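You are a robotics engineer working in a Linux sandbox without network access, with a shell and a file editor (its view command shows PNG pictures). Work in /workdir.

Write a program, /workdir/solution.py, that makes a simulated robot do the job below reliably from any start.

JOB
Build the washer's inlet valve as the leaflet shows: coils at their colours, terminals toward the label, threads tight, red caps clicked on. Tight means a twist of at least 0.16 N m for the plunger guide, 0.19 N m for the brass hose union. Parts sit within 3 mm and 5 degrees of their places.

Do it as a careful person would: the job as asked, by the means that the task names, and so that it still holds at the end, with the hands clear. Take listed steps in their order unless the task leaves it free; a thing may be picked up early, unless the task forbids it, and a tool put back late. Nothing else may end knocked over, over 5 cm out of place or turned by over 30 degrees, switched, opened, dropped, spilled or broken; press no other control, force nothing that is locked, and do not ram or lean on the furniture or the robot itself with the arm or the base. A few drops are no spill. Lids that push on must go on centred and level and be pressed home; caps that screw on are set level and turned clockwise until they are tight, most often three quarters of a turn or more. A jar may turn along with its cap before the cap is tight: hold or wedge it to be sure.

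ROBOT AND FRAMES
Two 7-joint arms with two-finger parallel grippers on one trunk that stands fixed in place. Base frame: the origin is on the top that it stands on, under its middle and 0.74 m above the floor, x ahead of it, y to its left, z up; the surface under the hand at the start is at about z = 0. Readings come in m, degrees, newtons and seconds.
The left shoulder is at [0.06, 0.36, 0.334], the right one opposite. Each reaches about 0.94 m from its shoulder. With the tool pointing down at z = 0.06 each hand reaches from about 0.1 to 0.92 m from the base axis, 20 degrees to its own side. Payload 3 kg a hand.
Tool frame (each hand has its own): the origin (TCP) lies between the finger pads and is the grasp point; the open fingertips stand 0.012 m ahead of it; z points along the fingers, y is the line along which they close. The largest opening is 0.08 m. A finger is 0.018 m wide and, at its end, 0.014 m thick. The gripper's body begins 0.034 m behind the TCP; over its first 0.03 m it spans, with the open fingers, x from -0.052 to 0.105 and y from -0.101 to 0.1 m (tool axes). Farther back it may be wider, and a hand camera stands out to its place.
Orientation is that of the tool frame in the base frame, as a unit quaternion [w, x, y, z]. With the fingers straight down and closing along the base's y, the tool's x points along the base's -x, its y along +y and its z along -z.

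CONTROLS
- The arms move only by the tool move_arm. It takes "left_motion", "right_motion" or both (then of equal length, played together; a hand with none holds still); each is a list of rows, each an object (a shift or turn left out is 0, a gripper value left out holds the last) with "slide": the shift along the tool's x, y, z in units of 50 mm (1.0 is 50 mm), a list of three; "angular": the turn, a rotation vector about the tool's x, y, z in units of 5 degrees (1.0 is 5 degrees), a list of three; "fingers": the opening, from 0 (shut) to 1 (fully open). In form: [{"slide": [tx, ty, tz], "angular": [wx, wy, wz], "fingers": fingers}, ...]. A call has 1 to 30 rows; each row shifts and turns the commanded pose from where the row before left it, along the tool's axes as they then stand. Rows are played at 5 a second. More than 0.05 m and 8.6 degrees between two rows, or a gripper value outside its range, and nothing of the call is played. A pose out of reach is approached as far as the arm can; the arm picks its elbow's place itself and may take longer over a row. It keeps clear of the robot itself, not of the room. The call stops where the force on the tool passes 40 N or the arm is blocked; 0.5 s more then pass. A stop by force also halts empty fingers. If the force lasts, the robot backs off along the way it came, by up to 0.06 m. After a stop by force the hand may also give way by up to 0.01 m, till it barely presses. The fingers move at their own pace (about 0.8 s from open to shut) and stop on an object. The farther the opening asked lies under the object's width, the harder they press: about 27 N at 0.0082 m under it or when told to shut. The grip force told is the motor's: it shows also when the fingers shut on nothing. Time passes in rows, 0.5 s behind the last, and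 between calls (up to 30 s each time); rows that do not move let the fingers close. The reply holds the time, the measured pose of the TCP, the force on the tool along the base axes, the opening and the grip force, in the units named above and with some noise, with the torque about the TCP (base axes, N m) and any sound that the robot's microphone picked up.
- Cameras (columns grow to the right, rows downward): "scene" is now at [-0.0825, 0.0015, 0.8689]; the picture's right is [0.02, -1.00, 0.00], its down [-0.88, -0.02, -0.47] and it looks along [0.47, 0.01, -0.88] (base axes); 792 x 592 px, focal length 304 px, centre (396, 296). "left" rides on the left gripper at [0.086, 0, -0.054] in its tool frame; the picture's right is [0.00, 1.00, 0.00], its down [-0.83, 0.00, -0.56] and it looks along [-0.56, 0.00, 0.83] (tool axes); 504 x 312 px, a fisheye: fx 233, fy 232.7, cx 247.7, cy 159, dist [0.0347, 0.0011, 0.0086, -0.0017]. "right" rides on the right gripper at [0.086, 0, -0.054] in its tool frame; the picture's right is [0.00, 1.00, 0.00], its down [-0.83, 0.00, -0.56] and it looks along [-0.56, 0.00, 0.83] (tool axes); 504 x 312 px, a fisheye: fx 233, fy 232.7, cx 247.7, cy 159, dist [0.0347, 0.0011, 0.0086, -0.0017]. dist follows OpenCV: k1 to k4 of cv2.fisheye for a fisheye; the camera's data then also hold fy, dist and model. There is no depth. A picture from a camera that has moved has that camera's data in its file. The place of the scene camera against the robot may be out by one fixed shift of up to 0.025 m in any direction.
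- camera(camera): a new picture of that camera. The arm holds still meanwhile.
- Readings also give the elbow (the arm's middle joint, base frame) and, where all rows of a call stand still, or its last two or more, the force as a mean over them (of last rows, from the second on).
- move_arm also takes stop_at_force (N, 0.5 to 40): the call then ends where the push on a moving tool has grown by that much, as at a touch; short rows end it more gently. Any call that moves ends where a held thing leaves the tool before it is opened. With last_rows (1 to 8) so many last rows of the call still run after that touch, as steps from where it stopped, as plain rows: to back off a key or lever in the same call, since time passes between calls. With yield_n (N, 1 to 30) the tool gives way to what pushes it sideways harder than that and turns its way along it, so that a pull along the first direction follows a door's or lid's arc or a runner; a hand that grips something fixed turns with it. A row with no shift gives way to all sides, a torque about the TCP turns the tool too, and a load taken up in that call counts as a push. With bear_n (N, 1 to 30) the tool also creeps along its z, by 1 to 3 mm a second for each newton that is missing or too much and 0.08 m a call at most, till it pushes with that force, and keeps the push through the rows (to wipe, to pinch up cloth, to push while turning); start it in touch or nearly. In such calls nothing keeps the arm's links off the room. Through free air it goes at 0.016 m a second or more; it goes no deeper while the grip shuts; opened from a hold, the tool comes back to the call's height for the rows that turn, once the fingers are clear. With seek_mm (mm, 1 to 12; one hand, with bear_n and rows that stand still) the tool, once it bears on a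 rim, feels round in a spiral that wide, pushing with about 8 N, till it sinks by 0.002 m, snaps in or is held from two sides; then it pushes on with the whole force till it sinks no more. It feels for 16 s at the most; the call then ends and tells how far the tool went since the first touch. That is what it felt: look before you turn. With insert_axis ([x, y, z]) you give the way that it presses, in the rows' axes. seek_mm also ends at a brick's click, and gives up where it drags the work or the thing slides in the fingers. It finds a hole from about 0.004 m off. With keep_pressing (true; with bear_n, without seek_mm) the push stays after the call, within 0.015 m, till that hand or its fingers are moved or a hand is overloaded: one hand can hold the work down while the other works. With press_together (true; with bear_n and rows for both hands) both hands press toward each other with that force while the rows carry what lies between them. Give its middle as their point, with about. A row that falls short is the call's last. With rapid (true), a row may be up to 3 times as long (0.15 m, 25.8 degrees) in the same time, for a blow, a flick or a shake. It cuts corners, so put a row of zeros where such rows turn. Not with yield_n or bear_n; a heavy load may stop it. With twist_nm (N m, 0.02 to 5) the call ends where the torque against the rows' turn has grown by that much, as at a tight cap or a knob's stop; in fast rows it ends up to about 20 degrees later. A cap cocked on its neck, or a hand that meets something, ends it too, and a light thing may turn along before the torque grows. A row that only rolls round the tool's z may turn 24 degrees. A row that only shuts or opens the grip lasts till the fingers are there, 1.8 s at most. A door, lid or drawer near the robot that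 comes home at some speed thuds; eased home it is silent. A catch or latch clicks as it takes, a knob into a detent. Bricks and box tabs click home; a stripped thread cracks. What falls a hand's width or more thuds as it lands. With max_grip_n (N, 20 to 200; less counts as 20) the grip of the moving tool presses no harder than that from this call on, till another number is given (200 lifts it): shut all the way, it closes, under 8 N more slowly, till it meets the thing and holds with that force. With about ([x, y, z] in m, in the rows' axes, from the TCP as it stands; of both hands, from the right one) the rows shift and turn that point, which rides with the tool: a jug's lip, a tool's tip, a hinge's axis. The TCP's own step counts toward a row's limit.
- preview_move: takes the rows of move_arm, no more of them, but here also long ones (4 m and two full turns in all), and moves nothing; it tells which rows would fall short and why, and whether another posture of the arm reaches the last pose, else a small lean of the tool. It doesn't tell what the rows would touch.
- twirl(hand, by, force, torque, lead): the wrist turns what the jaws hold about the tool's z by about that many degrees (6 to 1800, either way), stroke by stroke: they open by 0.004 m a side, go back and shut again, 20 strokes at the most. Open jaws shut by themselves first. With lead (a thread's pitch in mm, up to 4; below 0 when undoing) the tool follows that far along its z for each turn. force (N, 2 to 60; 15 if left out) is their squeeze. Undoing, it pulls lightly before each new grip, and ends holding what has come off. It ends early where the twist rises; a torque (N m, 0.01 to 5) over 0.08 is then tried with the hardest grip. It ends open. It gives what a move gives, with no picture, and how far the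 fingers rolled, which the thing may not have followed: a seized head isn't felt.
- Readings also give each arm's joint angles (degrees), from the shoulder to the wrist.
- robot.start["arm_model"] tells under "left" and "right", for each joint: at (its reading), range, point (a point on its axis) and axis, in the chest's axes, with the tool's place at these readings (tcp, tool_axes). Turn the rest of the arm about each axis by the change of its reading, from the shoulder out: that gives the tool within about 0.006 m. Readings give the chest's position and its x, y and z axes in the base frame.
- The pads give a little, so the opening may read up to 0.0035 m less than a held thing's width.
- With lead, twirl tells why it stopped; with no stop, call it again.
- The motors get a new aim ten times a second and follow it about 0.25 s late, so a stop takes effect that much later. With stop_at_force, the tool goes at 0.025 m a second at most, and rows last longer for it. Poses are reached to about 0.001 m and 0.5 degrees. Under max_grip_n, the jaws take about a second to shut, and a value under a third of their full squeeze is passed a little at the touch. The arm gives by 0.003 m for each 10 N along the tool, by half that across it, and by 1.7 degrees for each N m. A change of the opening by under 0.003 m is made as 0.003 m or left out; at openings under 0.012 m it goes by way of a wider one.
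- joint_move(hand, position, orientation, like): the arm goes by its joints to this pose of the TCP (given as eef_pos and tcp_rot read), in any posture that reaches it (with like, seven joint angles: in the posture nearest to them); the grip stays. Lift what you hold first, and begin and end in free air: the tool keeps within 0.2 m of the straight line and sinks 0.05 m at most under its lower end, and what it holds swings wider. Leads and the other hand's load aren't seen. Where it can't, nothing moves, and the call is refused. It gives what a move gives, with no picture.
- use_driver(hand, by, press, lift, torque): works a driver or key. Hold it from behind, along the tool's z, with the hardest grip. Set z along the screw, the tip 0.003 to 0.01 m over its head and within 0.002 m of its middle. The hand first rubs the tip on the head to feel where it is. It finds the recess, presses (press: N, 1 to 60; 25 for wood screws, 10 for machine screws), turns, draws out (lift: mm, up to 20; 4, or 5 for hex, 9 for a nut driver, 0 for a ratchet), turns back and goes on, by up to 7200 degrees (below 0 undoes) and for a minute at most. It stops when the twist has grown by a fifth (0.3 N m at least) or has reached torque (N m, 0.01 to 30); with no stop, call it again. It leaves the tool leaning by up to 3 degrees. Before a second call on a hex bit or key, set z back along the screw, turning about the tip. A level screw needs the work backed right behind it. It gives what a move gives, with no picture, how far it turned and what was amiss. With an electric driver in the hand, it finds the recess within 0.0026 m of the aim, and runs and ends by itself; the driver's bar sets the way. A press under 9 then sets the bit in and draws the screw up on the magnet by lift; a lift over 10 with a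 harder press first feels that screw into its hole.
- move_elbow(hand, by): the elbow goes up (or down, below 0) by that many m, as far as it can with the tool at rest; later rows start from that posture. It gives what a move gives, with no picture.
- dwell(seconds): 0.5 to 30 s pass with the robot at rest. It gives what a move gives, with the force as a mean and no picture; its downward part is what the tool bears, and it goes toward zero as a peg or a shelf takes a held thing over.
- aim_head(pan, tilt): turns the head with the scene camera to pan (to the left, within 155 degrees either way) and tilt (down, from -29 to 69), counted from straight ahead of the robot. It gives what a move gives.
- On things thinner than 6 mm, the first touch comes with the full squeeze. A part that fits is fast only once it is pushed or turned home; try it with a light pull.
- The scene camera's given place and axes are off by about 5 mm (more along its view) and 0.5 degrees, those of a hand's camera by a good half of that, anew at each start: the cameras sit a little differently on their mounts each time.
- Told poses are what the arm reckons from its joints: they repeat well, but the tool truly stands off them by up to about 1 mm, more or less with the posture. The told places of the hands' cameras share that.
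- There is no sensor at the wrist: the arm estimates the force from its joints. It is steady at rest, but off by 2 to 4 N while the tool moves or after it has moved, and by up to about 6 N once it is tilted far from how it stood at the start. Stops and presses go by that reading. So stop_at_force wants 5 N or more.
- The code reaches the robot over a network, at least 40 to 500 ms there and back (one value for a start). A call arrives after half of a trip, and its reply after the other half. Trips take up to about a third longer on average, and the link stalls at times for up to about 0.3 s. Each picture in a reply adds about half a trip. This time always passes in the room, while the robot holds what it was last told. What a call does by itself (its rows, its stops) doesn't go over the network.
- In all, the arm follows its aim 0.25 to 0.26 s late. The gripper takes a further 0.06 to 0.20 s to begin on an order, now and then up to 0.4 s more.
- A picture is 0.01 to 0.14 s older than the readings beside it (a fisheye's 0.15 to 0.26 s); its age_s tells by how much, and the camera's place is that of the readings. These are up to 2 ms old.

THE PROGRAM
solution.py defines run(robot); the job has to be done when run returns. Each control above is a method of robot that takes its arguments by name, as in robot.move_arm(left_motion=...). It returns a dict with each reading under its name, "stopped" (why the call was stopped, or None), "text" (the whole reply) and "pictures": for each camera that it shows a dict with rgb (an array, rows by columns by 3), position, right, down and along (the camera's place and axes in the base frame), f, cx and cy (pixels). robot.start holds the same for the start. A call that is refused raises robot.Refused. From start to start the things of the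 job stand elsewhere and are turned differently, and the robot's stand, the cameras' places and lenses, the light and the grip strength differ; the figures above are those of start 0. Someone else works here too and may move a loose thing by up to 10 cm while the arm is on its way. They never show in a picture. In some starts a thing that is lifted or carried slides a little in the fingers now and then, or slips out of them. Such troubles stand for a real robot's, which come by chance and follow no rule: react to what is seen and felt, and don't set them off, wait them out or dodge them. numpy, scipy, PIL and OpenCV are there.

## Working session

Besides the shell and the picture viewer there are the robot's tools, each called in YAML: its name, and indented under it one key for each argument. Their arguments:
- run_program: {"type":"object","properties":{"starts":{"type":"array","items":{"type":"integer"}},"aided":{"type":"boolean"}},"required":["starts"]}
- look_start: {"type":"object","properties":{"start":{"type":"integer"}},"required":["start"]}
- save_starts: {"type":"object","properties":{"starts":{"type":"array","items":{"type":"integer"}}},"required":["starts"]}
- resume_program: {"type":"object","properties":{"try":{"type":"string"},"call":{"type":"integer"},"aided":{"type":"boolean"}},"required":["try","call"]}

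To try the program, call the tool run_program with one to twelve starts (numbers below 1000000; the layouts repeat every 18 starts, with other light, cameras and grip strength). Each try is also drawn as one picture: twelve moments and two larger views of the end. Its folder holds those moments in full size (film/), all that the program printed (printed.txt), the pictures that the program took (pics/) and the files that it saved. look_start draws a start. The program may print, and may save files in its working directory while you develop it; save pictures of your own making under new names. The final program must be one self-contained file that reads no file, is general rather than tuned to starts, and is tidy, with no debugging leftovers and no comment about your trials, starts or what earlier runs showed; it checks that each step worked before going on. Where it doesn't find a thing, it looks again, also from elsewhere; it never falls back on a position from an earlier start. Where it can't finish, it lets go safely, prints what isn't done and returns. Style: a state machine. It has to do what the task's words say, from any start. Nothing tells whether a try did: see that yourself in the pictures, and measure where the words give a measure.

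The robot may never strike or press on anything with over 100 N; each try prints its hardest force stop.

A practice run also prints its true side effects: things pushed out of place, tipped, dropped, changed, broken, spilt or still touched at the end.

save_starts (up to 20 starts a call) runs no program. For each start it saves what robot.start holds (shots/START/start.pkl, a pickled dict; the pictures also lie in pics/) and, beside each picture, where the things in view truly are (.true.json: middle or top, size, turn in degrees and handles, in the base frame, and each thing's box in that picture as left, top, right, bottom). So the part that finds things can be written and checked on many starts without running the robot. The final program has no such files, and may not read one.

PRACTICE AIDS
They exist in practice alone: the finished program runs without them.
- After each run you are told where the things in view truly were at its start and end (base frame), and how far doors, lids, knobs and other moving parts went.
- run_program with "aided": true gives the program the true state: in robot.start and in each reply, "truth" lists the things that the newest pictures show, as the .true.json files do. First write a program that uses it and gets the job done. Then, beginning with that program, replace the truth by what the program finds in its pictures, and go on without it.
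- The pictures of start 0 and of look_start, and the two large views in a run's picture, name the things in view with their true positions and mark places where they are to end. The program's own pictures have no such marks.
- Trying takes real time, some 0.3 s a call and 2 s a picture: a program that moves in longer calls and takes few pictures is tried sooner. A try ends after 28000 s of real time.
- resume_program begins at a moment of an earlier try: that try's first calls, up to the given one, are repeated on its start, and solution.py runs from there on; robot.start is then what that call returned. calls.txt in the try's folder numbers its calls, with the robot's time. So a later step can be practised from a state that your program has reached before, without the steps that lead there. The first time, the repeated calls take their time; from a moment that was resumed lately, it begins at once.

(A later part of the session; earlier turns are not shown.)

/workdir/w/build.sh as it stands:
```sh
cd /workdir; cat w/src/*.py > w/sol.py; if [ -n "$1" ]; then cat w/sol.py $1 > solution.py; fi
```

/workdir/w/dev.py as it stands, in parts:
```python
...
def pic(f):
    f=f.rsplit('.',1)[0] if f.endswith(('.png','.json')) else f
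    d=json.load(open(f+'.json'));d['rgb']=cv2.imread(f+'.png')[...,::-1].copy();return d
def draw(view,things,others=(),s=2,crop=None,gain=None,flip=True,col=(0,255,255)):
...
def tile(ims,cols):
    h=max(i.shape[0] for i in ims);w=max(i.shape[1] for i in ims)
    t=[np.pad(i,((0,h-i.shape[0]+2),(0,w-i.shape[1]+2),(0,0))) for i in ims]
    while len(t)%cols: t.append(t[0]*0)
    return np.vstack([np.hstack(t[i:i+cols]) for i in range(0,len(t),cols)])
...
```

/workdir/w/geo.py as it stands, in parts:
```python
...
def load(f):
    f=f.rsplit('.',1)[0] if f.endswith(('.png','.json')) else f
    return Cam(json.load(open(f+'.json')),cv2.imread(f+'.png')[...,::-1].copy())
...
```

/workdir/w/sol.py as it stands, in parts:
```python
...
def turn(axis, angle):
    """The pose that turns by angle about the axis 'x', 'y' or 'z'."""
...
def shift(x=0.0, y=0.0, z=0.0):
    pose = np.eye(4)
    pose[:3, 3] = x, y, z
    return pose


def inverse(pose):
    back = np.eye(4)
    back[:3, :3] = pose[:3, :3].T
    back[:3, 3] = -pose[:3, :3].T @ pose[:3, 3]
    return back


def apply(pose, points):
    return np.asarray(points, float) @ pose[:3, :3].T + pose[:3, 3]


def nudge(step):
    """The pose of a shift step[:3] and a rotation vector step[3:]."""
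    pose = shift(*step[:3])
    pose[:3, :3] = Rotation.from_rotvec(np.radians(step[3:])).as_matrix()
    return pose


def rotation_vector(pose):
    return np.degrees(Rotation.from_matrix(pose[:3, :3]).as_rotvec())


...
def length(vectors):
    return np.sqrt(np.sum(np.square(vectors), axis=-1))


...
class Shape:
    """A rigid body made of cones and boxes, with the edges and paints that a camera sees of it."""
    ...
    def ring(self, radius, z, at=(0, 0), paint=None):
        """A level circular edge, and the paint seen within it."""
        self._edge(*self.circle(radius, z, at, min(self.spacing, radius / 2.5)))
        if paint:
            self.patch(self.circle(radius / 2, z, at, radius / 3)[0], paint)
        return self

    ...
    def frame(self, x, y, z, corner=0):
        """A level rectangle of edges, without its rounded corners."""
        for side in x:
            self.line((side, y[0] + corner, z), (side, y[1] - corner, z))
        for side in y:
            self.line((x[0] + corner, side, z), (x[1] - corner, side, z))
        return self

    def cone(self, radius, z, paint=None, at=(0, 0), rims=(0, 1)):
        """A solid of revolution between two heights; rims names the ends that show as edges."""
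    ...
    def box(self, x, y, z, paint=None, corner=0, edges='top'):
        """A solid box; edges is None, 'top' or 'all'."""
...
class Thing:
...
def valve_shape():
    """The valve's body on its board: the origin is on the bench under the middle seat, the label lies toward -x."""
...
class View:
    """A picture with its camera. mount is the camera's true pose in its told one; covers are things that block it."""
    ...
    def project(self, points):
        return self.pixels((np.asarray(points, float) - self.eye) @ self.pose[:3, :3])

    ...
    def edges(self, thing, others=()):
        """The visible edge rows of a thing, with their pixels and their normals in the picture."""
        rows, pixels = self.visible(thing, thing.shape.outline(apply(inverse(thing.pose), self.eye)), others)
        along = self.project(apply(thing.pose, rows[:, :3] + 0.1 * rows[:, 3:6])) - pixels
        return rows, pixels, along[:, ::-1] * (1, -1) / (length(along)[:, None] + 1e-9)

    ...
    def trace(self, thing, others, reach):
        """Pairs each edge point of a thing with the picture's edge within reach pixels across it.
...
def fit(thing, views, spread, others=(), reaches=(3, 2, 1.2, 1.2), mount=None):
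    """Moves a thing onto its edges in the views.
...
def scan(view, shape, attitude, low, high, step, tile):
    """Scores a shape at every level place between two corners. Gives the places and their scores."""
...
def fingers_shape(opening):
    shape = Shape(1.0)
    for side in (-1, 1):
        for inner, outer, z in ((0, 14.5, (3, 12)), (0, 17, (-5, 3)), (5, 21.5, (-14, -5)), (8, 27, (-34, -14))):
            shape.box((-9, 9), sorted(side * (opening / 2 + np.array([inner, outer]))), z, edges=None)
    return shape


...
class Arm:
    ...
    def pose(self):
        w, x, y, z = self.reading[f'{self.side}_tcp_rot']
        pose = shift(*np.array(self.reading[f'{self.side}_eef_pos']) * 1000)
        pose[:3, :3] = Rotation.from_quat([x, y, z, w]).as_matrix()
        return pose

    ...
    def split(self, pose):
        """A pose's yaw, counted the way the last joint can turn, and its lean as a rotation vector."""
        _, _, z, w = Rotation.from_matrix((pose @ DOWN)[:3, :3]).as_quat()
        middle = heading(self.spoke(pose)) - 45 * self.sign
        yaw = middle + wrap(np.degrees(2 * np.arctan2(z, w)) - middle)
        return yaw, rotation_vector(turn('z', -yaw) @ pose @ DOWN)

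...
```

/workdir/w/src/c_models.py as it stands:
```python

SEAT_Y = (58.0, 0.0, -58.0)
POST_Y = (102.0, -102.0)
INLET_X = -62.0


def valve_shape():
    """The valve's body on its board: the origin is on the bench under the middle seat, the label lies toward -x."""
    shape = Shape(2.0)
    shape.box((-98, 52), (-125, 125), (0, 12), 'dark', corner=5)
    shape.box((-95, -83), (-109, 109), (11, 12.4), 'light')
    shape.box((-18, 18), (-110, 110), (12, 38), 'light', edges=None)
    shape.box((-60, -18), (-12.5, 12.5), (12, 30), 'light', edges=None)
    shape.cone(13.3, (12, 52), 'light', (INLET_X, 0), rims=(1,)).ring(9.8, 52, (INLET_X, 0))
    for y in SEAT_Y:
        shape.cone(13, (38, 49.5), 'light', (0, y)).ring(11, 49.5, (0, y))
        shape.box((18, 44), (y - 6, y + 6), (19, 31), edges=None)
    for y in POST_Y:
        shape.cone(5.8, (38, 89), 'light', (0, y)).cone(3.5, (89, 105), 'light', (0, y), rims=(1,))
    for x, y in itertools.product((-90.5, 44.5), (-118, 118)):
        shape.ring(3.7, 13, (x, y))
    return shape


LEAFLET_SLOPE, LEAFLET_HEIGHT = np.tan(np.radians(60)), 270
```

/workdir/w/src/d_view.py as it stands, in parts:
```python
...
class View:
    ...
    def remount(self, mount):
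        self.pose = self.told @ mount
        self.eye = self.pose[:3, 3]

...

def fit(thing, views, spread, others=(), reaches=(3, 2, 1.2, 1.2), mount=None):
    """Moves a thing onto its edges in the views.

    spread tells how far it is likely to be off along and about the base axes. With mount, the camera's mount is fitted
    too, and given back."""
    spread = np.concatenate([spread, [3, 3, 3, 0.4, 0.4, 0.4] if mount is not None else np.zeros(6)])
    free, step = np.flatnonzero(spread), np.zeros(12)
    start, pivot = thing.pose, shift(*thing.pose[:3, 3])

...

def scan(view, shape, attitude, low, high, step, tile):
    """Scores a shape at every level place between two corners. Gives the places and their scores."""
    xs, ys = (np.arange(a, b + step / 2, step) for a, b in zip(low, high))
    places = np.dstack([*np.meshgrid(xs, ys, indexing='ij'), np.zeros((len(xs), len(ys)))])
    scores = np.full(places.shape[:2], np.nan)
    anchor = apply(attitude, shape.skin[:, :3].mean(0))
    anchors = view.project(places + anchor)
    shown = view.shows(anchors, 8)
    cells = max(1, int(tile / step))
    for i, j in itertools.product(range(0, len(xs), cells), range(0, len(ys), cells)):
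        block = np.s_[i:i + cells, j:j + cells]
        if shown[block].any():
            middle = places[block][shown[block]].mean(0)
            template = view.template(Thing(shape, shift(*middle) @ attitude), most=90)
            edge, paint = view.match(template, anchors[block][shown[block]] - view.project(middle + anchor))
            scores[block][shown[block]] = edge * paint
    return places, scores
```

View /workdir/w/a.png

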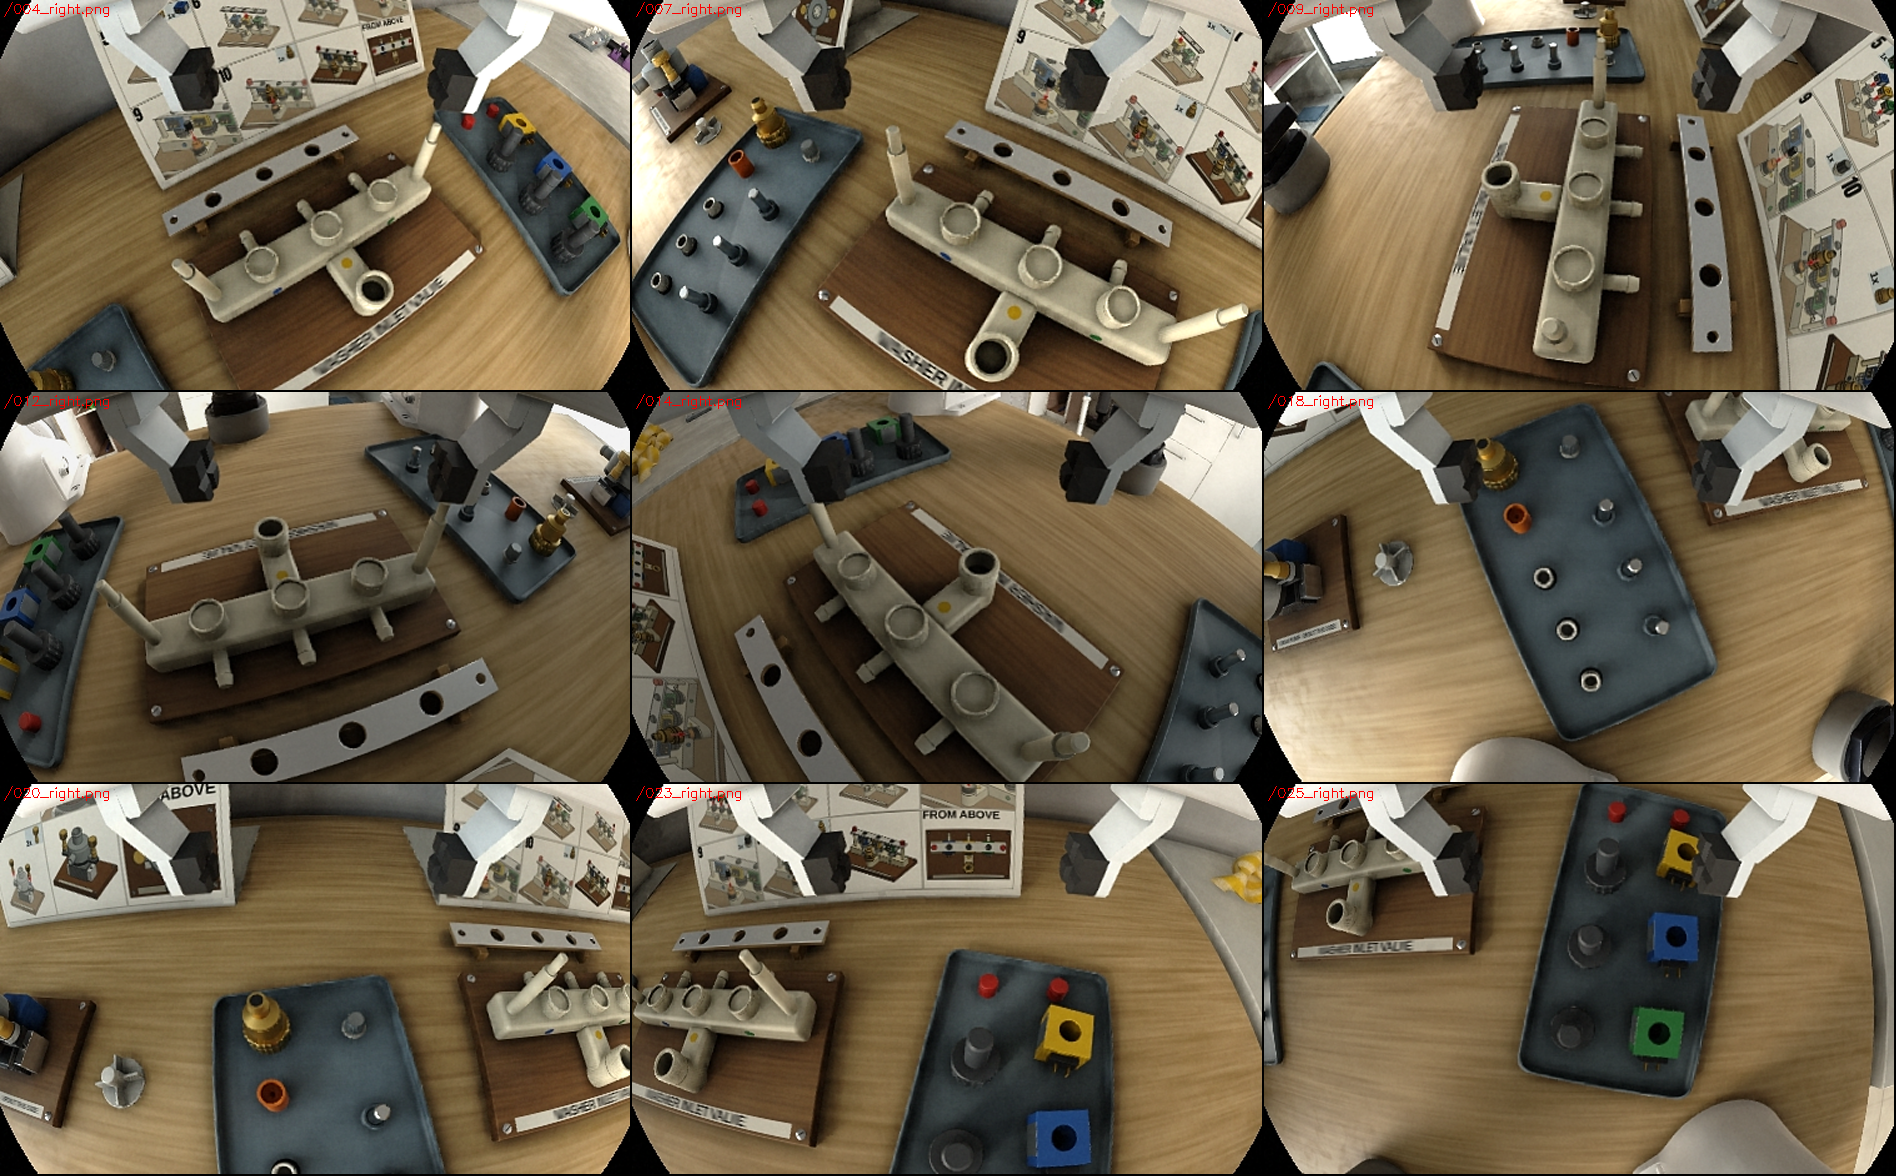

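```bash
cd /workdir; cat > w/t2.py <<'E'
from dev import *
import re
def views_of(run,side='right',mount=None):
    out=[]
    for f in sorted(glob.glob(f'{run}/pics/*{side}.png'))[1:]:
        v=View(pic(f),mount)
        # tool pose from the told camera
        out.append(v)
    return out
def cam_in_tool():
    p=pic('start0/pics/000_right');v=View(p)
    T=shift(558.4,-350,299.6)@turn('y',180)
    return inverse(T)@v.told
if __name__=='__main__':
  print(cam_in_tool())
  for run in sorted(glob.glob('runs/02[12]_*')):
    t=time.time()
    vs=views_of(run)[:5]
    g=np.array([float(x) for x in re.findall(r'-?\d+\.?\d*',open(run+'/printed.txt').read().split('[')[1].split(']')[0])])
    V=valve_shape();best=[]
    for yaw in (-4,-2,0,2,4):
        P,S=scan(vs[0],V,turn('z',yaw),g[:2]-30,g[:2]+30,1.5,20);S=np.nan_to_num(S);i=np.unravel_index(S.argmax(),S.shape);best.append((S[i],yaw,P[i]))
    s,yaw,p=max(best,key=lambda b:b[0])
    th=Thing(V,shift(*p)@turn('z',yaw));t1=time.time()-t
    m=fit(th,vs,[5,5,3,0,0,2],reaches=(6,5,4,3,2,1.5,1.2,1.2),mount=np.eye(4))
    print(run,g,round(s,2),yaw,p,th.pose[:3,3],rotation_vector(th.pose),'mount',m[:3,3],rotation_vector(m),round(t1,1),round(time.time()-t,1))
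    pickle.dump((th.pose,m),open(run+'/cal.pkl','wb'))
    if 'start1' == run.split('_')[1]: cv2.imwrite('w/a.png',tile([draw(v,[th],s=1.9) for v in vs[:4]],2))
E
python3 w/t2.py
```

```text
[[ -0.    -0.83  -0.56  86.1 ]
 [  1.    -0.    -0.     0.5 ]
 [ -0.    -0.56   0.83 -54.4 ]
 [  0.     0.     0.     1.  ]]
runs/021_start1 [350.  15.   0.] 0.45 0 [365.   -1.5   0. ] [366.93   0.31   0.39] [0.   0.   0.15] mount [0.8  1.47 1.33] [-0.03  0.22  0.13] 1.0 1.4
runs/022_start10 [383.  93.   0.] 0.41 0 [360.5  96.    0. ] [361.78  98.33  -0.73] [ 0.    0.   -2.59] mount [ 7.23  0.48 -0.51] [-0.27 -1.76  2.02] 1.0 1.3
runs/022_start13 [389.   3.   0.] 0.49 0 [366.5   0.    0. ] [364.71   0.2   -0.79] [ 0.    0.   -0.08] mount [-0.84 -1.39  1.46] [-0.14 -0.01  0.06] 0.9 1.2
runs/022_start15 [ 362. -489.    0.] 0.39 0 [ 366.5 -498.     0. ] [ 365.59 -500.22   -0.33] [ 0.    0.   -0.32] mount [ 0.34  2.37 -0.34] [0.16 0.08 0.08] 0.9 1.3
runs/022_start3 [362. -90.   0.] 0.44 0 [363.5 -99.    0. ] [365.78 -99.92  -0.21] [0.   0.   0.13] mount [-0.96  2.08  1.86] [-0.03  0.29 -0.28] 1.0 1.3
runs/022_start5 [359. -12.   0.] 0.46 0 [365.   -4.5   0. ] [365.91   0.63  -0.47] [ 0.    0.   -0.11] mount [ 3.5   1.   -1.11] [ 0.35 -0.12 -0.05] 1.0 1.4
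runs/022_start7 [353.  18.   0.] 0.48 0 [365.    1.5   0. ] [365.84  -0.03  -3.31] [ 0.    0.   -0.08] mount [-1.78  1.2  -3.68] [-0.05  0.3   0.1 ] 1.0 1.4
runs/022_start8 [383.  12.   0.] 0.41 0 [368.   0.   0.] [365.22  -0.07  -1.5 ] [0.   0.   0.08] mount [-3.96  0.54 -2.15] [ 0.19  0.27 -0.15] 1.0 1.3
```

View /workdir/w/a.png

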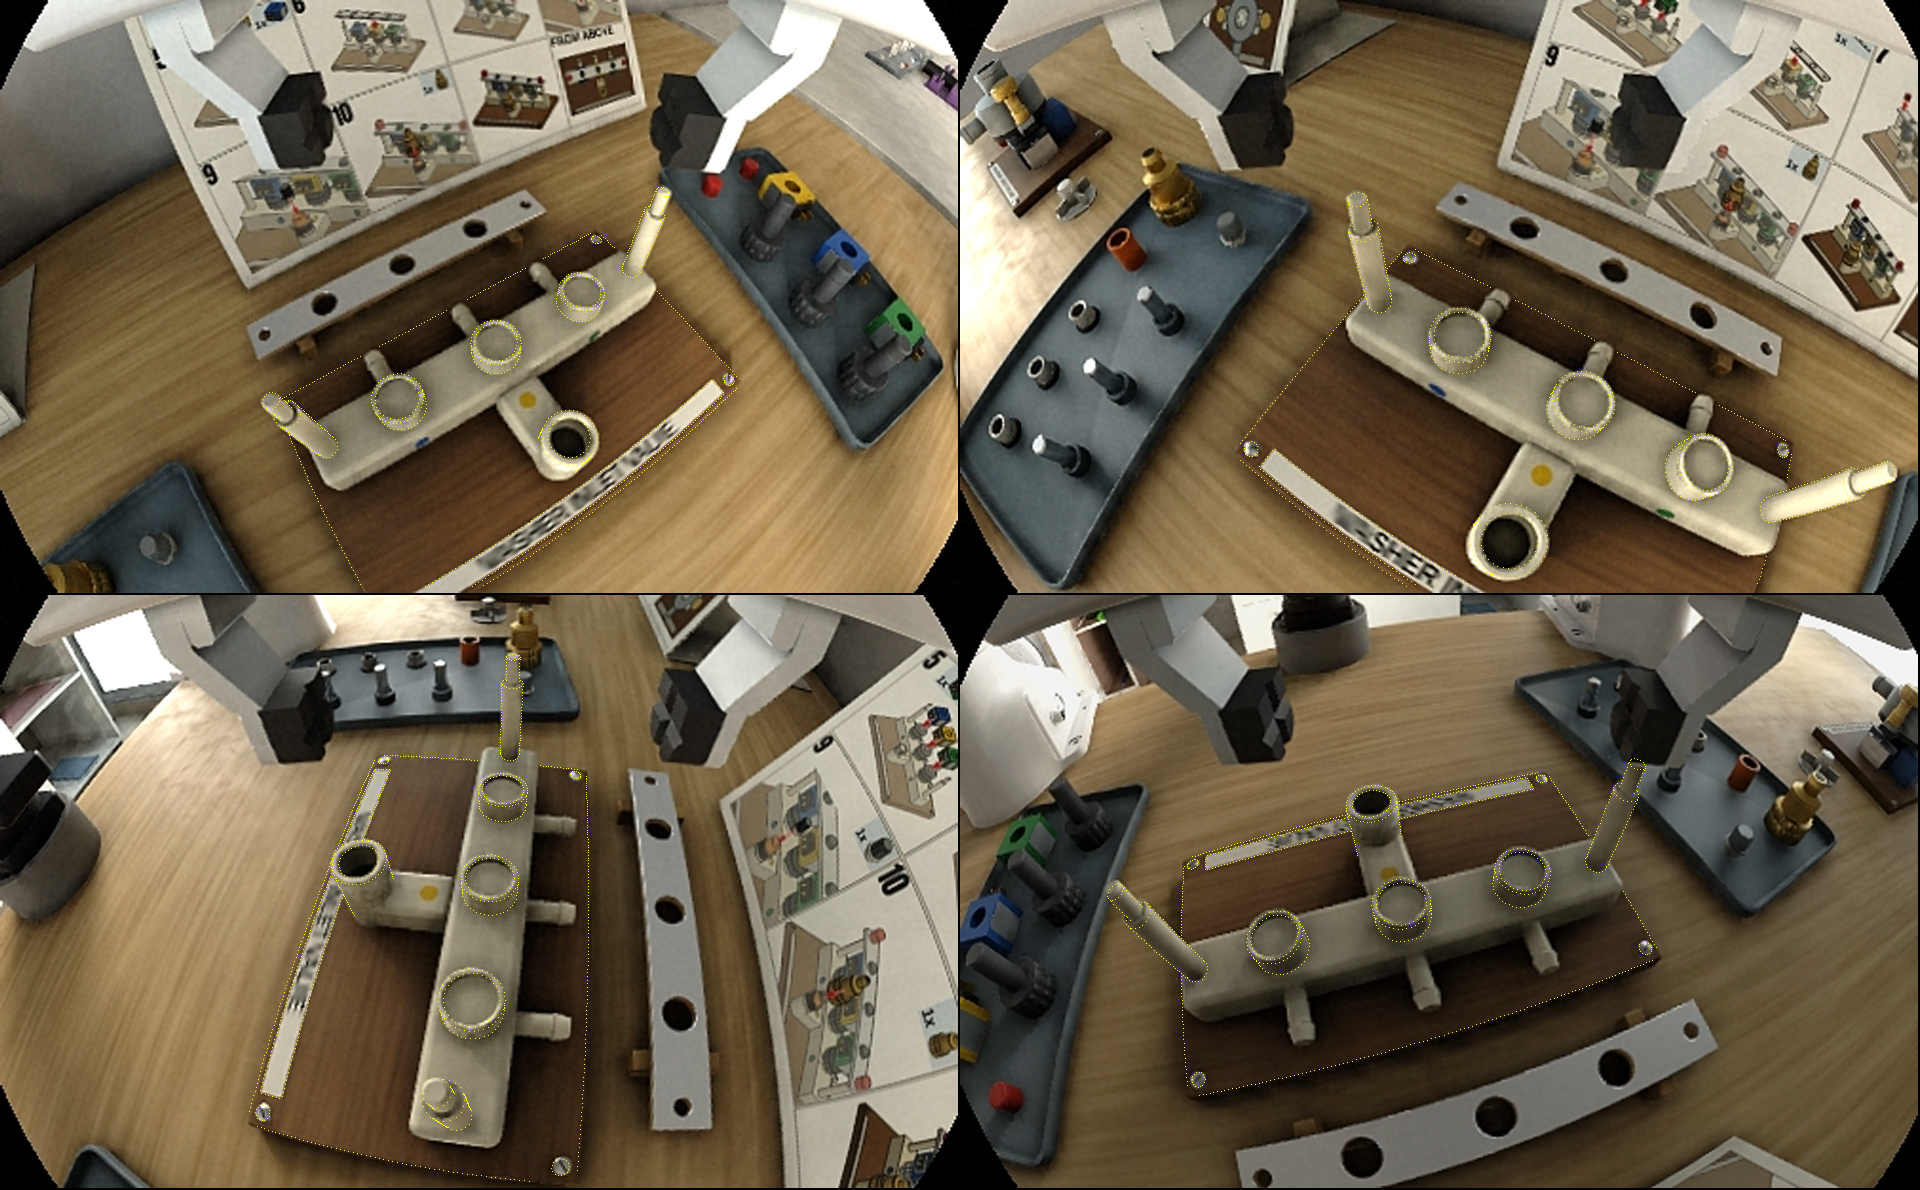

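```bash
cd /workdir; cat >> w/dev.py <<'E'
def views_of(run,side='right',mount=None):
    out=[]
    for f in sorted(glob.glob(f'{run}/pics/*{side}.png'))[1:]:
        v=View(pic(f),mount);v.tool=v.told@inverse(CAM);v.name=f
        v.covers=[Thing(fingers_shape(80),v.tool)]
        out.append(v)
    return out
CAM=shift(86,0,-54);CAM[:3,:3]=Rotation.from_matrix(np.array([[0,-0.829,-0.559],[1,0,0],[0,-0.559,0.829]])).as_matrix()
def residuals(obs,reach=2.5,centred=False):
    """obs: list of (view, thing, others). Per-curve corrections."""
    data={}
    for view,th,others in obs:
        rows,found,normals,w=view.trace(th,[*others,*view.covers],reach)
        if not len(rows): continue
        def e(p): return np.sum((view.project(apply(th.pose,p))-found)*normals,1)
        p=rows[:,:3];e0=e(p)
        rad=np.column_stack([rows[:,4],-rows[:,3],0*rows[:,3]])
        for i in np.flatnonzero(rows[:,6]<0):
            c=th.shape.cones[int(-1-rows[i,6])];d=p[i,:2]-c[:2];rad[i,:2]=d/length(d)
        J=np.column_stack([(e(p+0.01*d)-e0)/0.01 for d in (np.array([1,0,0]),np.array([0,1,0]),np.array([0,0,1]),rad)])
        for k in np.unique(rows[:,6]):
            m=rows[:,6]==k;data.setdefault(int(k),[]).append(np.column_stack([J[m],e0[m],w[m]]))
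    sh=obs[0][1].shape
    for k in sorted(data):
        D=np.vstack(data[k]);J,e0,w=D[:,:4].copy(),D[:,4],D[:,5]
        if k>=0:
            pts=sh.edges[sh.edges[:,6]==k];c=pts[:,:3].mean(0);line=np.ptp(pts[:,3:6],axis=0).max()<1e-6
            name=f'line {c} dir {pts[0,3:6].round().astype(int)}' if line else f'ring {c} r {length(pts[0,:3]-c):.2f}'
            if line: J[:,3]=0
        else: name=f'side {np.array(sh.cones[-1-k])}';J[:,2]=0
        if centred and not name.startswith('line'): J[:,:2]=0
        x=np.zeros(4)
        for s in (1.5,1,1,0.7,0.7,0.7,0.7):
            W=w/(1+((e0+J@x)/s)**2)**2;x=-np.linalg.solve((J.T*W)@J+np.eye(4)*0.5,(J.T*W)@e0)
        r=e0+J@x
        print(f'{k:3d} {name:62s} d {x}  n {len(w):5d} w {w.mean():.2f} in {np.sum(w*(abs(r)<0.7))/w.sum():.2f}')
E
cat > w/t3.py <<'E'
from dev import *
obs=[]
for run in sorted(glob.glob('runs/02[12]_*')):
    pose,m=pickle.load(open(run+'/cal.pkl','rb'))
    vs=views_of(run,mount=m)[:5];th=Thing(valve_shape(),pose)
    if run.endswith('t10'):
        cv2.imwrite('w/a.png',tile([draw(v,[th],s=1.25) for v in vs],3));continue
    obs+=[(v,th,[]) for v in vs]
residuals(obs)
E
python3 w/t3.py
```

```text
 -8 side [   0.  -102.     3.5    3.5   89.   105. ]               d [-0.21  0.04 -0.    0.11]  n   448 w 0.87 in 0.88
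 -7 side [   0.  -102.     5.8    5.8   38.    89. ]               d [-0.24 -0.07 -0.   -0.19]  n  1602 w 0.79 in 0.87
 -6 side [  0.  102.    3.5   3.5  89.  105. ]                     d [-0.27  0.   -0.    0.19]  n   525 w 0.85 in 0.82
 -5 side [  0.  102.    5.8   5.8  38.   89. ]                     d [-0.3   0.09 -0.   -0.09]  n  1737 w 0.81 in 0.85
 -4 side [  0.  -58.   13.   13.   38.   49.5]                     d [-0.55  0.15 -0.   -0.43]  n   350 w 0.82 in 0.76
 -3 side [ 0.   0.  13.  13.  38.  49.5]                           d [-0.53 -0.09 -0.   -0.36]  n   350 w 0.80 in 0.74
 -2 side [ 0.  58.  13.  13.  38.  49.5]                           d [-0.56  0.02 -0.   -0.32]  n   350 w 0.80 in 0.80
 -1 side [-62.    0.   13.3  13.3  12.   52. ]                     d [-0.48  0.09 -0.    0.27]  n  1055 w 0.89 in 0.86
  0 line [-98.   0.  12.] dir [0 1 0]                              d [ 0.07  0.   -2.93 -0.  ]  n  3180 w 0.75 in 0.59
  1 line [52.  0. 12.] dir [0 1 0]                                 d [ 0.5   0.    0.42 -0.  ]  n  3815 w 0.70 in 0.82
  2 line [ -23. -125.   12.] dir [1 0 0]                           d [ 0.    0.03 -0.06 -0.  ]  n  1636 w 0.69 in 0.70
  3 line [-23. 125.  12.] dir [1 0 0]                              d [ 0.    0.11 -0.43 -0.  ]  n  1669 w 0.71 in 0.77
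  4 line [-95.    0.   12.4] dir [0 1 0]                           d [ 0.71  0.    0.66 -0.  ]  n  2871 w 0.95 in 0.99
  5 line [-83.    0.   12.4] dir [0 1 0]                           d [ 0.27  0.    0.13 -0.  ]  n  2911 w 0.96 in 0.97
  6 line [ -89.  -109.    12.4] dir [1 0 0]                        d [-0.    0.41  0.58 -0.  ]  n   162 w 0.96 in 0.99
  7 line [-89.  109.   12.4] dir [1 0 0]                           d [-0.   -0.51  0.55 -0.  ]  n   164 w 0.96 in 1.00
  8 ring [-62.  -0.  52.] r 13.30                                  d [-0.75  0.14  0.5   0.05]  n  1462 w 0.87 in 0.74
  9 ring [-62.   0.  52.] r 9.80                                   d [-0.47 -0.01  0.22 -0.27]  n  1060 w 0.98 in 0.90
 10 ring [-0. 58. 38.] r 13.00                                     d [-0.29 -0.04 -0.98 -0.41]  n   810 w 0.70 in 0.83
 11 ring [-0.  58.  49.5] r 13.00                                  d [-0.51  0.11  1.03 -0.2 ]  n  1540 w 0.88 in 0.66
 12 ring [-0.  58.  49.5] r 11.00                                  d [-0.31  0.08 -0.29  0.07]  n  1260 w 0.89 in 0.70
 13 ring [-0. -0. 38.] r 13.00                                     d [-0.22 -0.14 -0.62 -0.34]  n   812 w 0.68 in 0.82
 14 ring [-0.  -0.  49.5] r 13.00                                  d [-0.52  0.08  1.02 -0.19]  n  1540 w 0.87 in 0.68
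 15 ring [-0.   0.  49.5] r 11.00                                  d [-0.36 -0.02  0.14 -0.14]  n  1260 w 0.90 in 0.70
 16 ring [ -0. -58.  38.] r 13.00                                  d [-0.13 -0.18 -0.55 -0.35]  n   819 w 0.64 in 0.82
 17 ring [ -0.  -58.   49.5] r 13.00                               d [-0.47  0.1   1.19 -0.25]  n  1540 w 0.87 in 0.73
 18 ring [ -0.  -58.   49.5] r 11.00                               d [-0.31 -0.16  0.06 -0.12]  n  1260 w 0.90 in 0.69
 19 ring [  0. 102.  38.] r 5.80                                   d [-0.33  0.17 -0.94 -0.34]  n   413 w 0.70 in 0.89
 20 ring [  0. 102.  89.] r 5.80                                   d [-0.09  0.04  1.22 -0.15]  n   548 w 0.77 in 0.57
 21 ring [  0. 102. 105.] r 3.50                                   d [-0.38  0.03  0.78  0.09]  n   506 w 0.81 in 0.72
 22 ring [   0. -102.   38.] r 5.80                                d [-0.09  0.06 -0.28 -0.22]  n   401 w 0.56 in 0.83
 23 ring [   0. -102.   89.] r 5.80                                d [-0.29  0.14  1.11 -0.26]  n   463 w 0.80 in 0.58
 24 ring [   0. -102.  105.] r 3.50                                d [-0.27  0.02  0.67  0.12]  n   446 w 0.81 in 0.71
 25 ring [ -90.5 -118.    13. ] r 3.70                             d [0.85 0.64 0.43 0.35]  n   432 w 0.94 in 0.91
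 26 ring [-90.5 118.   13. ] r 3.70                                d [ 0.79 -0.57  0.68  0.33]  n   433 w 0.95 in 0.90
 27 ring [  44.5 -118.    13. ] r 3.70                             d [0.36 0.81 0.63 0.36]  n   523 w 0.96 in 0.95
 28 ring [ 44.5 118.   13. ] r 3.70                                d [ 0.18 -0.6   0.47  0.41]  n   442 w 0.95 in 0.92
```

View /workdir/w/a.png

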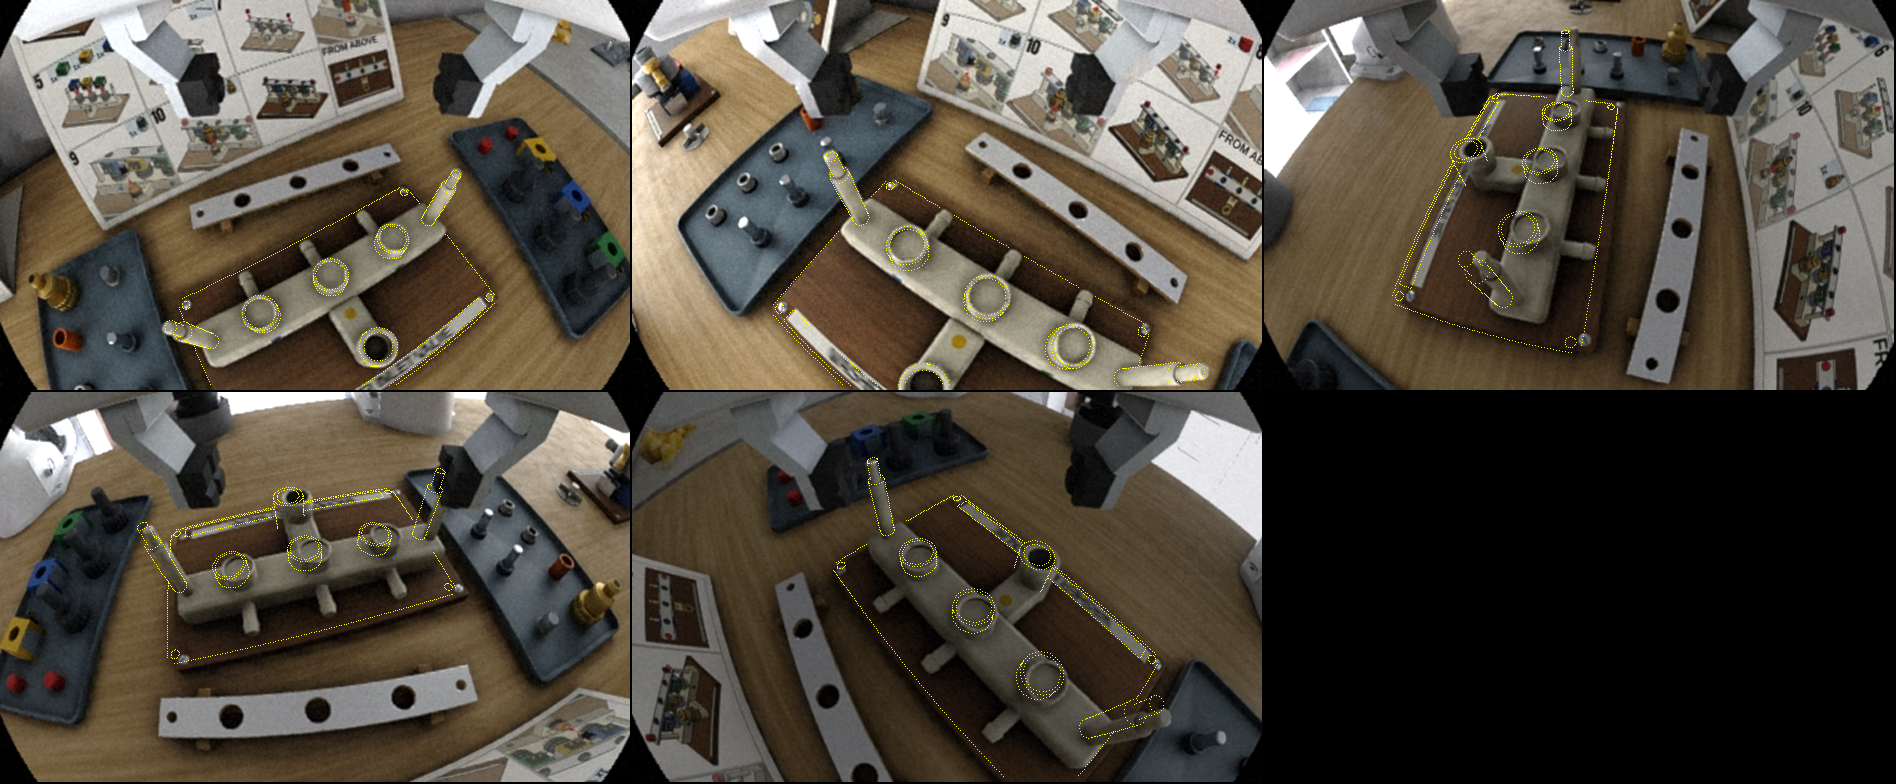

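```bash
cd /workdir; python3 - <<'E'
p='w/src/d_view.py';s=open(p).read()
a=s.index('def fit(');b=s.index('def scan(')
s=s[:a]+'''def fit(thing, views, spread, others=(), reaches=(3, 2, 1.2, 1.2), mount=None, seeds=None):
    """Moves a thing onto its edges in the views.

    spread tells how far it is likely to be off along and about the base axes. With mount, the camera's mount is fitted
    too, and given back. seeds are the thing as each view alone shows it: the first edges are taken from them."""
    spread = np.concatenate([spread, [3, 3, 3, 0.4, 0.4, 0.4] if mount is not None else np.zeros(6)])
    free, step = np.flatnonzero(spread), np.zeros(12)
    start, pivot = thing.pose, shift(*thing.pose[:3, 3])

    def place(step):
        thing.pose = pivot @ nudge(step[:6]) @ inverse(pivot) @ start
        if mount is not None:
            for view in views:
                view.remount(mount @ nudge(step[6:]))

    def errors(step):
        place(step)
        return np.concatenate([np.sum((view.project(apply(thing.pose, rows[:, :3])) - found) * normals, axis=1)
                               for view, (rows, found, normals, _) in zip(views, traces)])

    for reach in reaches:
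        traces = [view.trace(seed, [*others, *view.covers], 1.5 if seeds else reach)
                  for view, seed in zip(views, seeds or itertools.repeat(thing))]
        seeds = None
        weight = np.concatenate([trace[3] for trace in traces])
        error = errors(step)
        slopes = np.column_stack([(errors(step + 0.01 * np.eye(12)[k]) - error) / 0.01 for k in free])
        change = np.zeros(len(free))
        for _ in range(6):
            weighted = slopes.T * weight / (1 + ((error + slopes @ change) / (0.5 * reach)) ** 2)
            change = -np.linalg.solve(weighted @ slopes + np.diag(spread[free] ** -2.0),
                                      weighted @ error + step[free] / spread[free] ** 2)
        step[free] += change
        place(step)
    return None if mount is None else mount @ nudge(step[6:])


'''+s[b:]
open(p,'w').write(s)
p='w/src/c_models.py';s=open(p).read()
a=s.index('    shape = Shape(2.0)');b=s.index('    return shape')
s=s[:a]+'''    shape = Shape(2.0)
    shape.box((-97, 53), (-125, 125), (0, 12), 'dark', corner=5).frame((-97, 53), (-125, 125), 0, 5)
    shape.box((-94, -82.3), (-108.5, 108.5), (11, 12.3), 'light')
    shape.box((-18, 18), (-110, 110), (12, 37), 'light', edges=None)
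    shape.box((-60, -18), (-12.5, 12.5), (12, 30), 'light', edges=None)
    shape.cone(13.5, (12, 52), 'light', (INLET_X, 0), rims=(1,)).ring(9.5, 51.7, (INLET_X, 0))
    for y in SEAT_Y:
        shape.cone(12.7, (37, 50), 'light', (0, y)).ring(11, 49.5, (0, y))
        shape.box((18, 44), (y - 6, y + 6), (19, 31), edges=None)
    for y in POST_Y:
        shape.cone(5.6, (37, 89.5), 'light', (0, y)).cone(3.6, (89.5, 105), 'light', (0, y), rims=(1,))
    for x, y in itertools.product((-89.3, 45.2), (-117.4, 117.4)):
        shape.ring(4, 13, (x, y))
'''+s[b:]
open(p,'w').write(s)
E
cat > w/t2.py <<'E'
from dev import *
import re
obs=[]
for run in sorted(glob.glob('runs/02[12]_*')):
    t=time.time()
    vs=views_of(run)[:5]
    g=np.array([float(x) for x in re.findall(r'-?\d+\.?\d*',open(run+'/printed.txt').read().split('[')[1].split(']')[0])])
    V=valve_shape();seeds=[];sc=[]
    for v in vs:
        best=[]
        for yaw in (-3,0,3):
            P,S=scan(v,V,turn('z',yaw),g[:2]-30,g[:2]+30,1.5,20);S=np.nan_to_num(S);i=np.unravel_index(S.argmax(),S.shape);best.append((S[i],yaw,P[i]))
        s,yaw,p=max(best,key=lambda b:b[0]);sc.append(s)
        th=Thing(V,shift(*p)@turn('z',yaw));fit(th,[v],[3,3,3,.5,.5,2],reaches=(5,4,3,2,1.5));seeds.append(th)
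    t1=time.time()-t
    th=Thing(V,shift(*seeds[0].pose[:2,3])@turn('z',rotation_vector(seeds[0].pose)[2]))
    m=fit(th,vs,[5,5,0,0,0,2],reaches=(20,3,2,1.2,1.2),mount=np.eye(4),seeds=seeds)
    print(run,np.array(sc),th.pose[:3,3],rotation_vector(th.pose),'mount',m[:3,3],rotation_vector(m),round(t1,1),round(time.time()-t,1))
    for v in vs:
        t2=Thing(V,th.pose.copy());fit(t2,[v],[1,1,1,0,0,.3],reaches=(2,1.2));print('   ',t2.pose[:3,3]-th.pose[:3,3],end='')
    print()
    pickle.dump((th.pose,m),open(run+'/cal.pkl','wb'))
    obs+=[(v,th,[]) for v in vs]
residuals(obs,2)
E
python3 w/t2.py
```

```text
runs/021_start1 [0.4  0.45 0.41 0.39 0.31] [366.51   0.41   0.  ] [0.   0.   0.11] mount [1.18 0.42 2.39] [-0.16  0.12  0.13] 3.2 3.5
    [ 0.   -0.12 -0.14]    [0.02 0.02 0.03]    [-0.05  0.02 -0.46]    [-0.13 -0.    0.01]    [0.15 0.17 0.33]
runs/022_start10 [0.45 0.42 0.3  0.28 0.43] [364.5   99.95   0.  ] [ 0.    0.   -0.11] mount [3.4  2.7  1.57] [0.15 0.42 0.34] 4.6 5.1
    [-0.05 -0.09  0.11]    [0.01 0.05 0.18]    [-0.09  0.1  -0.17]    [ 0.14 -0.01  0.03]    [-0.04 -0.04 -0.08]
runs/022_start13 [0.45 0.35 0.28 0.4  0.37] [364.34   0.4    0.  ] [ 0.    0.   -0.26] mount [-0.56 -1.51  1.19] [-0.2  -0.12  0.2 ] 4.6 5.1
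    [ 0.23 -0.22  0.1 ]    [-0.1   0.08  0.27]    [-0.12 -0.1  -0.09]    [-0.02  0.08 -0.29]    [-0.1   0.2  -0.04]
runs/022_start15 [0.37 0.31 0.36 0.36 0.32] [ 365.21 -500.12    0.  ] [ 0.   0.  -0.2] mount [ 0.45  2.37 -0.13] [0.16 0.09 0.  ] 3.7 3.9
    [0.12 0.36 0.26]    [0.02 0.03 0.25]    [ 0.15 -0.08 -0.22]    [-0.32 -0.12 -0.33]    [ 0.01  0.15 -0.  ]
runs/022_start3 [0.41 0.42 0.33 0.34 0.34] [365.39 -99.9    0.  ] [0.   0.   0.11] mount [-0.61  1.8   2.03] [-0.07  0.2  -0.26] 3.2 3.5
    [-0.11  0.02  0.03]    [ 0.04 -0.05 -0.04]    [-0.    0.25 -0.21]    [-0.03 -0.13  0.13]    [ 0.07  0.   -0.12]
runs/022_start5 [0.45 0.34 0.31 0.27 0.43] [365.46   0.57   0.  ] [0.   0.   0.02] mount [ 3.62  0.35 -1.21] [ 0.19 -0.14 -0.16] 3.4 3.7
    [0.11 0.03 0.02]    [-0.03 -0.1   0.13]    [-0.12  0.2  -0.21]    [ 0.06  0.03 -0.09]    [-0.05  0.08 -0.03]
runs/022_start7 [0.49 0.45 0.26 0.28 0.3 ] [365.42  -0.01   0.  ] [ 0.    0.   -0.03] mount [-1.46  2.54 -6.09] [-0.13  0.23  0.04] 4.0 4.3
    [ 0.09 -0.05 -0.03]    [-0.01 -0.06 -0.07]    [-0.07 -0.01 -0.04]    [-0.01  0.13 -0.1 ]    [0.02 0.05 0.04]
runs/022_start8 [0.41 0.44 0.31 0.39 0.34] [364.77   0.     0.  ] [0.   0.   0.08] mount [-2.92  0.93 -3.11] [ 0.16  0.04 -0.18] 2.7 3.0
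    [0.34 0.2  0.26]    [-0.07  0.02  0.41]    [ 0.11 -0.23  0.09]    [-0.08 -0.01 -0.16]    [-0.28  0.14 -0.27]
 -8 side [   0.  -102.     3.6    3.6   89.5  105. ]               d [ 0.07 -0.14 -0.    0.01]  n   462 w 0.87 in 0.89
 -7 side [   0.  -102.     5.6    5.6   37.    89.5]               d [ 0.07 -0.2  -0.    0.  ]  n  1891 w 0.79 in 0.87
 -6 side [  0.  102.    3.6   3.6  89.5 105. ]                     d [-0.02 -0.01 -0.    0.07]  n   512 w 0.85 in 0.86
 -5 side [  0.  102.    5.6   5.6  37.   89.5]                     d [ 0.04  0.06 -0.    0.1 ]  n  2048 w 0.81 in 0.89
 -4 side [  0.  -58.   12.7  12.7  37.   50. ]                     d [-0.18  0.06 -0.   -0.1 ]  n   480 w 0.81 in 0.81
 -3 side [ 0.   0.  12.7 12.7 37.  50. ]                           d [-0.19 -0.05 -0.   -0.08]  n   480 w 0.80 in 0.80
 -2 side [ 0.  58.  12.7 12.7 37.  50. ]                           d [-0.18  0.04 -0.   -0.04]  n   480 w 0.81 in 0.83
 -1 side [-62.    0.   13.5  13.5  12.   52. ]                     d [ 0.    0.05 -0.    0.1 ]  n  1190 w 0.89 in 0.86
  0 line [-97.   0.  12.] dir [0 1 0]                              d [-0.5  -0.   -2.83 -0.  ]  n  3557 w 0.66 in 0.56
  1 line [53.  0. 12.] dir [0 1 0]                                 d [-0.05  0.    0.07 -0.  ]  n  4458 w 0.70 in 0.83
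  2 line [ -22. -125.   12.] dir [1 0 0]                           d [ 0.    0.04 -0.33 -0.  ]  n  1881 w 0.68 in 0.73
  3 line [-22. 125.  12.] dir [1 0 0]                              d [ 0.    0.06 -0.51 -0.  ]  n  1886 w 0.72 in 0.78
  5 line [53.  0.  0.] dir [0 1 0]                                 d [-0.14  0.   -0.09 -0.  ]  n  1705 w 0.81 in 0.78
  6 line [ -22. -125.    0.] dir [1 0 0]                           d [ 0.   -0.1   0.45 -0.  ]  n   280 w 0.80 in 0.66
  8 line [-94.    0.   12.3] dir [0 1 0]                           d [ 0.19  0.    0.32 -0.  ]  n  3193 w 0.95 in 1.00
  9 line [-82.3   0.   12.3] dir [0 1 0]                           d [ 0.05  0.   -0.14 -0.  ]  n  3248 w 0.96 in 0.99
 10 line [ -88.15 -108.5    12.3 ] dir [1 0 0]                     d [-0.   -0.06  0.38 -0.  ]  n   186 w 0.96 in 1.00
 11 line [-88.15 108.5   12.3 ] dir [1 0 0]                        d [-0.   -0.12  0.34 -0.  ]  n   188 w 0.96 in 1.00
 12 ring [-62.  -0.  52.] r 13.50                                  d [-0.35  0.15 -0.02 -0.15]  n  1658 w 0.84 in 0.80
 13 ring [-62.   -0.   51.7] r 9.50                                d [-0.07 -0.02 -0.    0.04]  n  1201 w 0.98 in 0.92
 14 ring [-0. 58. 37.] r 12.70                                     d [ 0.12 -0.04 -0.52 -0.12]  n   847 w 0.69 in 0.85
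 15 ring [-0. 58. 50.] r 12.70                                     d [-0.12  0.14  0.09  0.13]  n  1600 w 0.86 in 0.77
 17 ring [-0.  0. 37.] r 12.70                                     d [ 0.18 -0.16 -0.24 -0.04]  n   847 w 0.69 in 0.85
 18 ring [-0.  0. 50.] r 12.70                                     d [-0.13  0.09  0.06  0.13]  n  1600 w 0.82 in 0.79
 20 ring [ -0. -58.  37.] r 12.70                                  d [ 0.22 -0.21 -0.16 -0.02]  n   856 w 0.64 in 0.86
 21 ring [ -0. -58.  50.] r 12.70                                  d [-0.1   0.03  0.15  0.08]  n  1600 w 0.85 in 0.81
 23 ring [ -0. 102.  37.] r 5.60                                   d [ 0.13  0.12 -0.39 -0.12]  n   474 w 0.70 in 0.90
 24 ring [ -0.  102.   89.5] r 5.60                                d [ 0.12  0.18  0.5  -0.11]  n   602 w 0.81 in 0.66
 25 ring [ -0. 102. 105.] r 3.60                                   d [-0.01  0.02  0.19  0.02]  n   570 w 0.81 in 0.75
 26 ring [  -0. -102.   37.] r 5.60                                d [ 0.25 -0.08 -0.07 -0.08]  n   463 w 0.55 in 0.85
 27 ring [  -0.  -102.    89.5] r 5.60                             d [ 0.05  0.    0.76 -0.24]  n   524 w 0.83 in 0.71
 28 ring [  -0. -102.  105.] r 3.60                                d [ 0.03 -0.15  0.08 -0.  ]  n   522 w 0.80 in 0.81
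 29 ring [ -89.3 -117.4   13. ] r 4.00                             d [0.11 0.06 0.   0.08]  n   496 w 0.94 in 0.94
 30 ring [-89.3 117.4  13. ] r 4.00                                d [ 0.13 -0.12  0.38  0.06]  n   498 w 0.95 in 0.93
 31 ring [  45.2 -117.4   13. ] r 4.00                             d [0.04 0.16 0.2  0.09]  n   604 w 0.97 in 0.98
 32 ring [ 45.2 117.4  13. ] r 4.00                                d [-0.06 -0.15  0.17  0.16]  n   510 w 0.95 in 0.95
```

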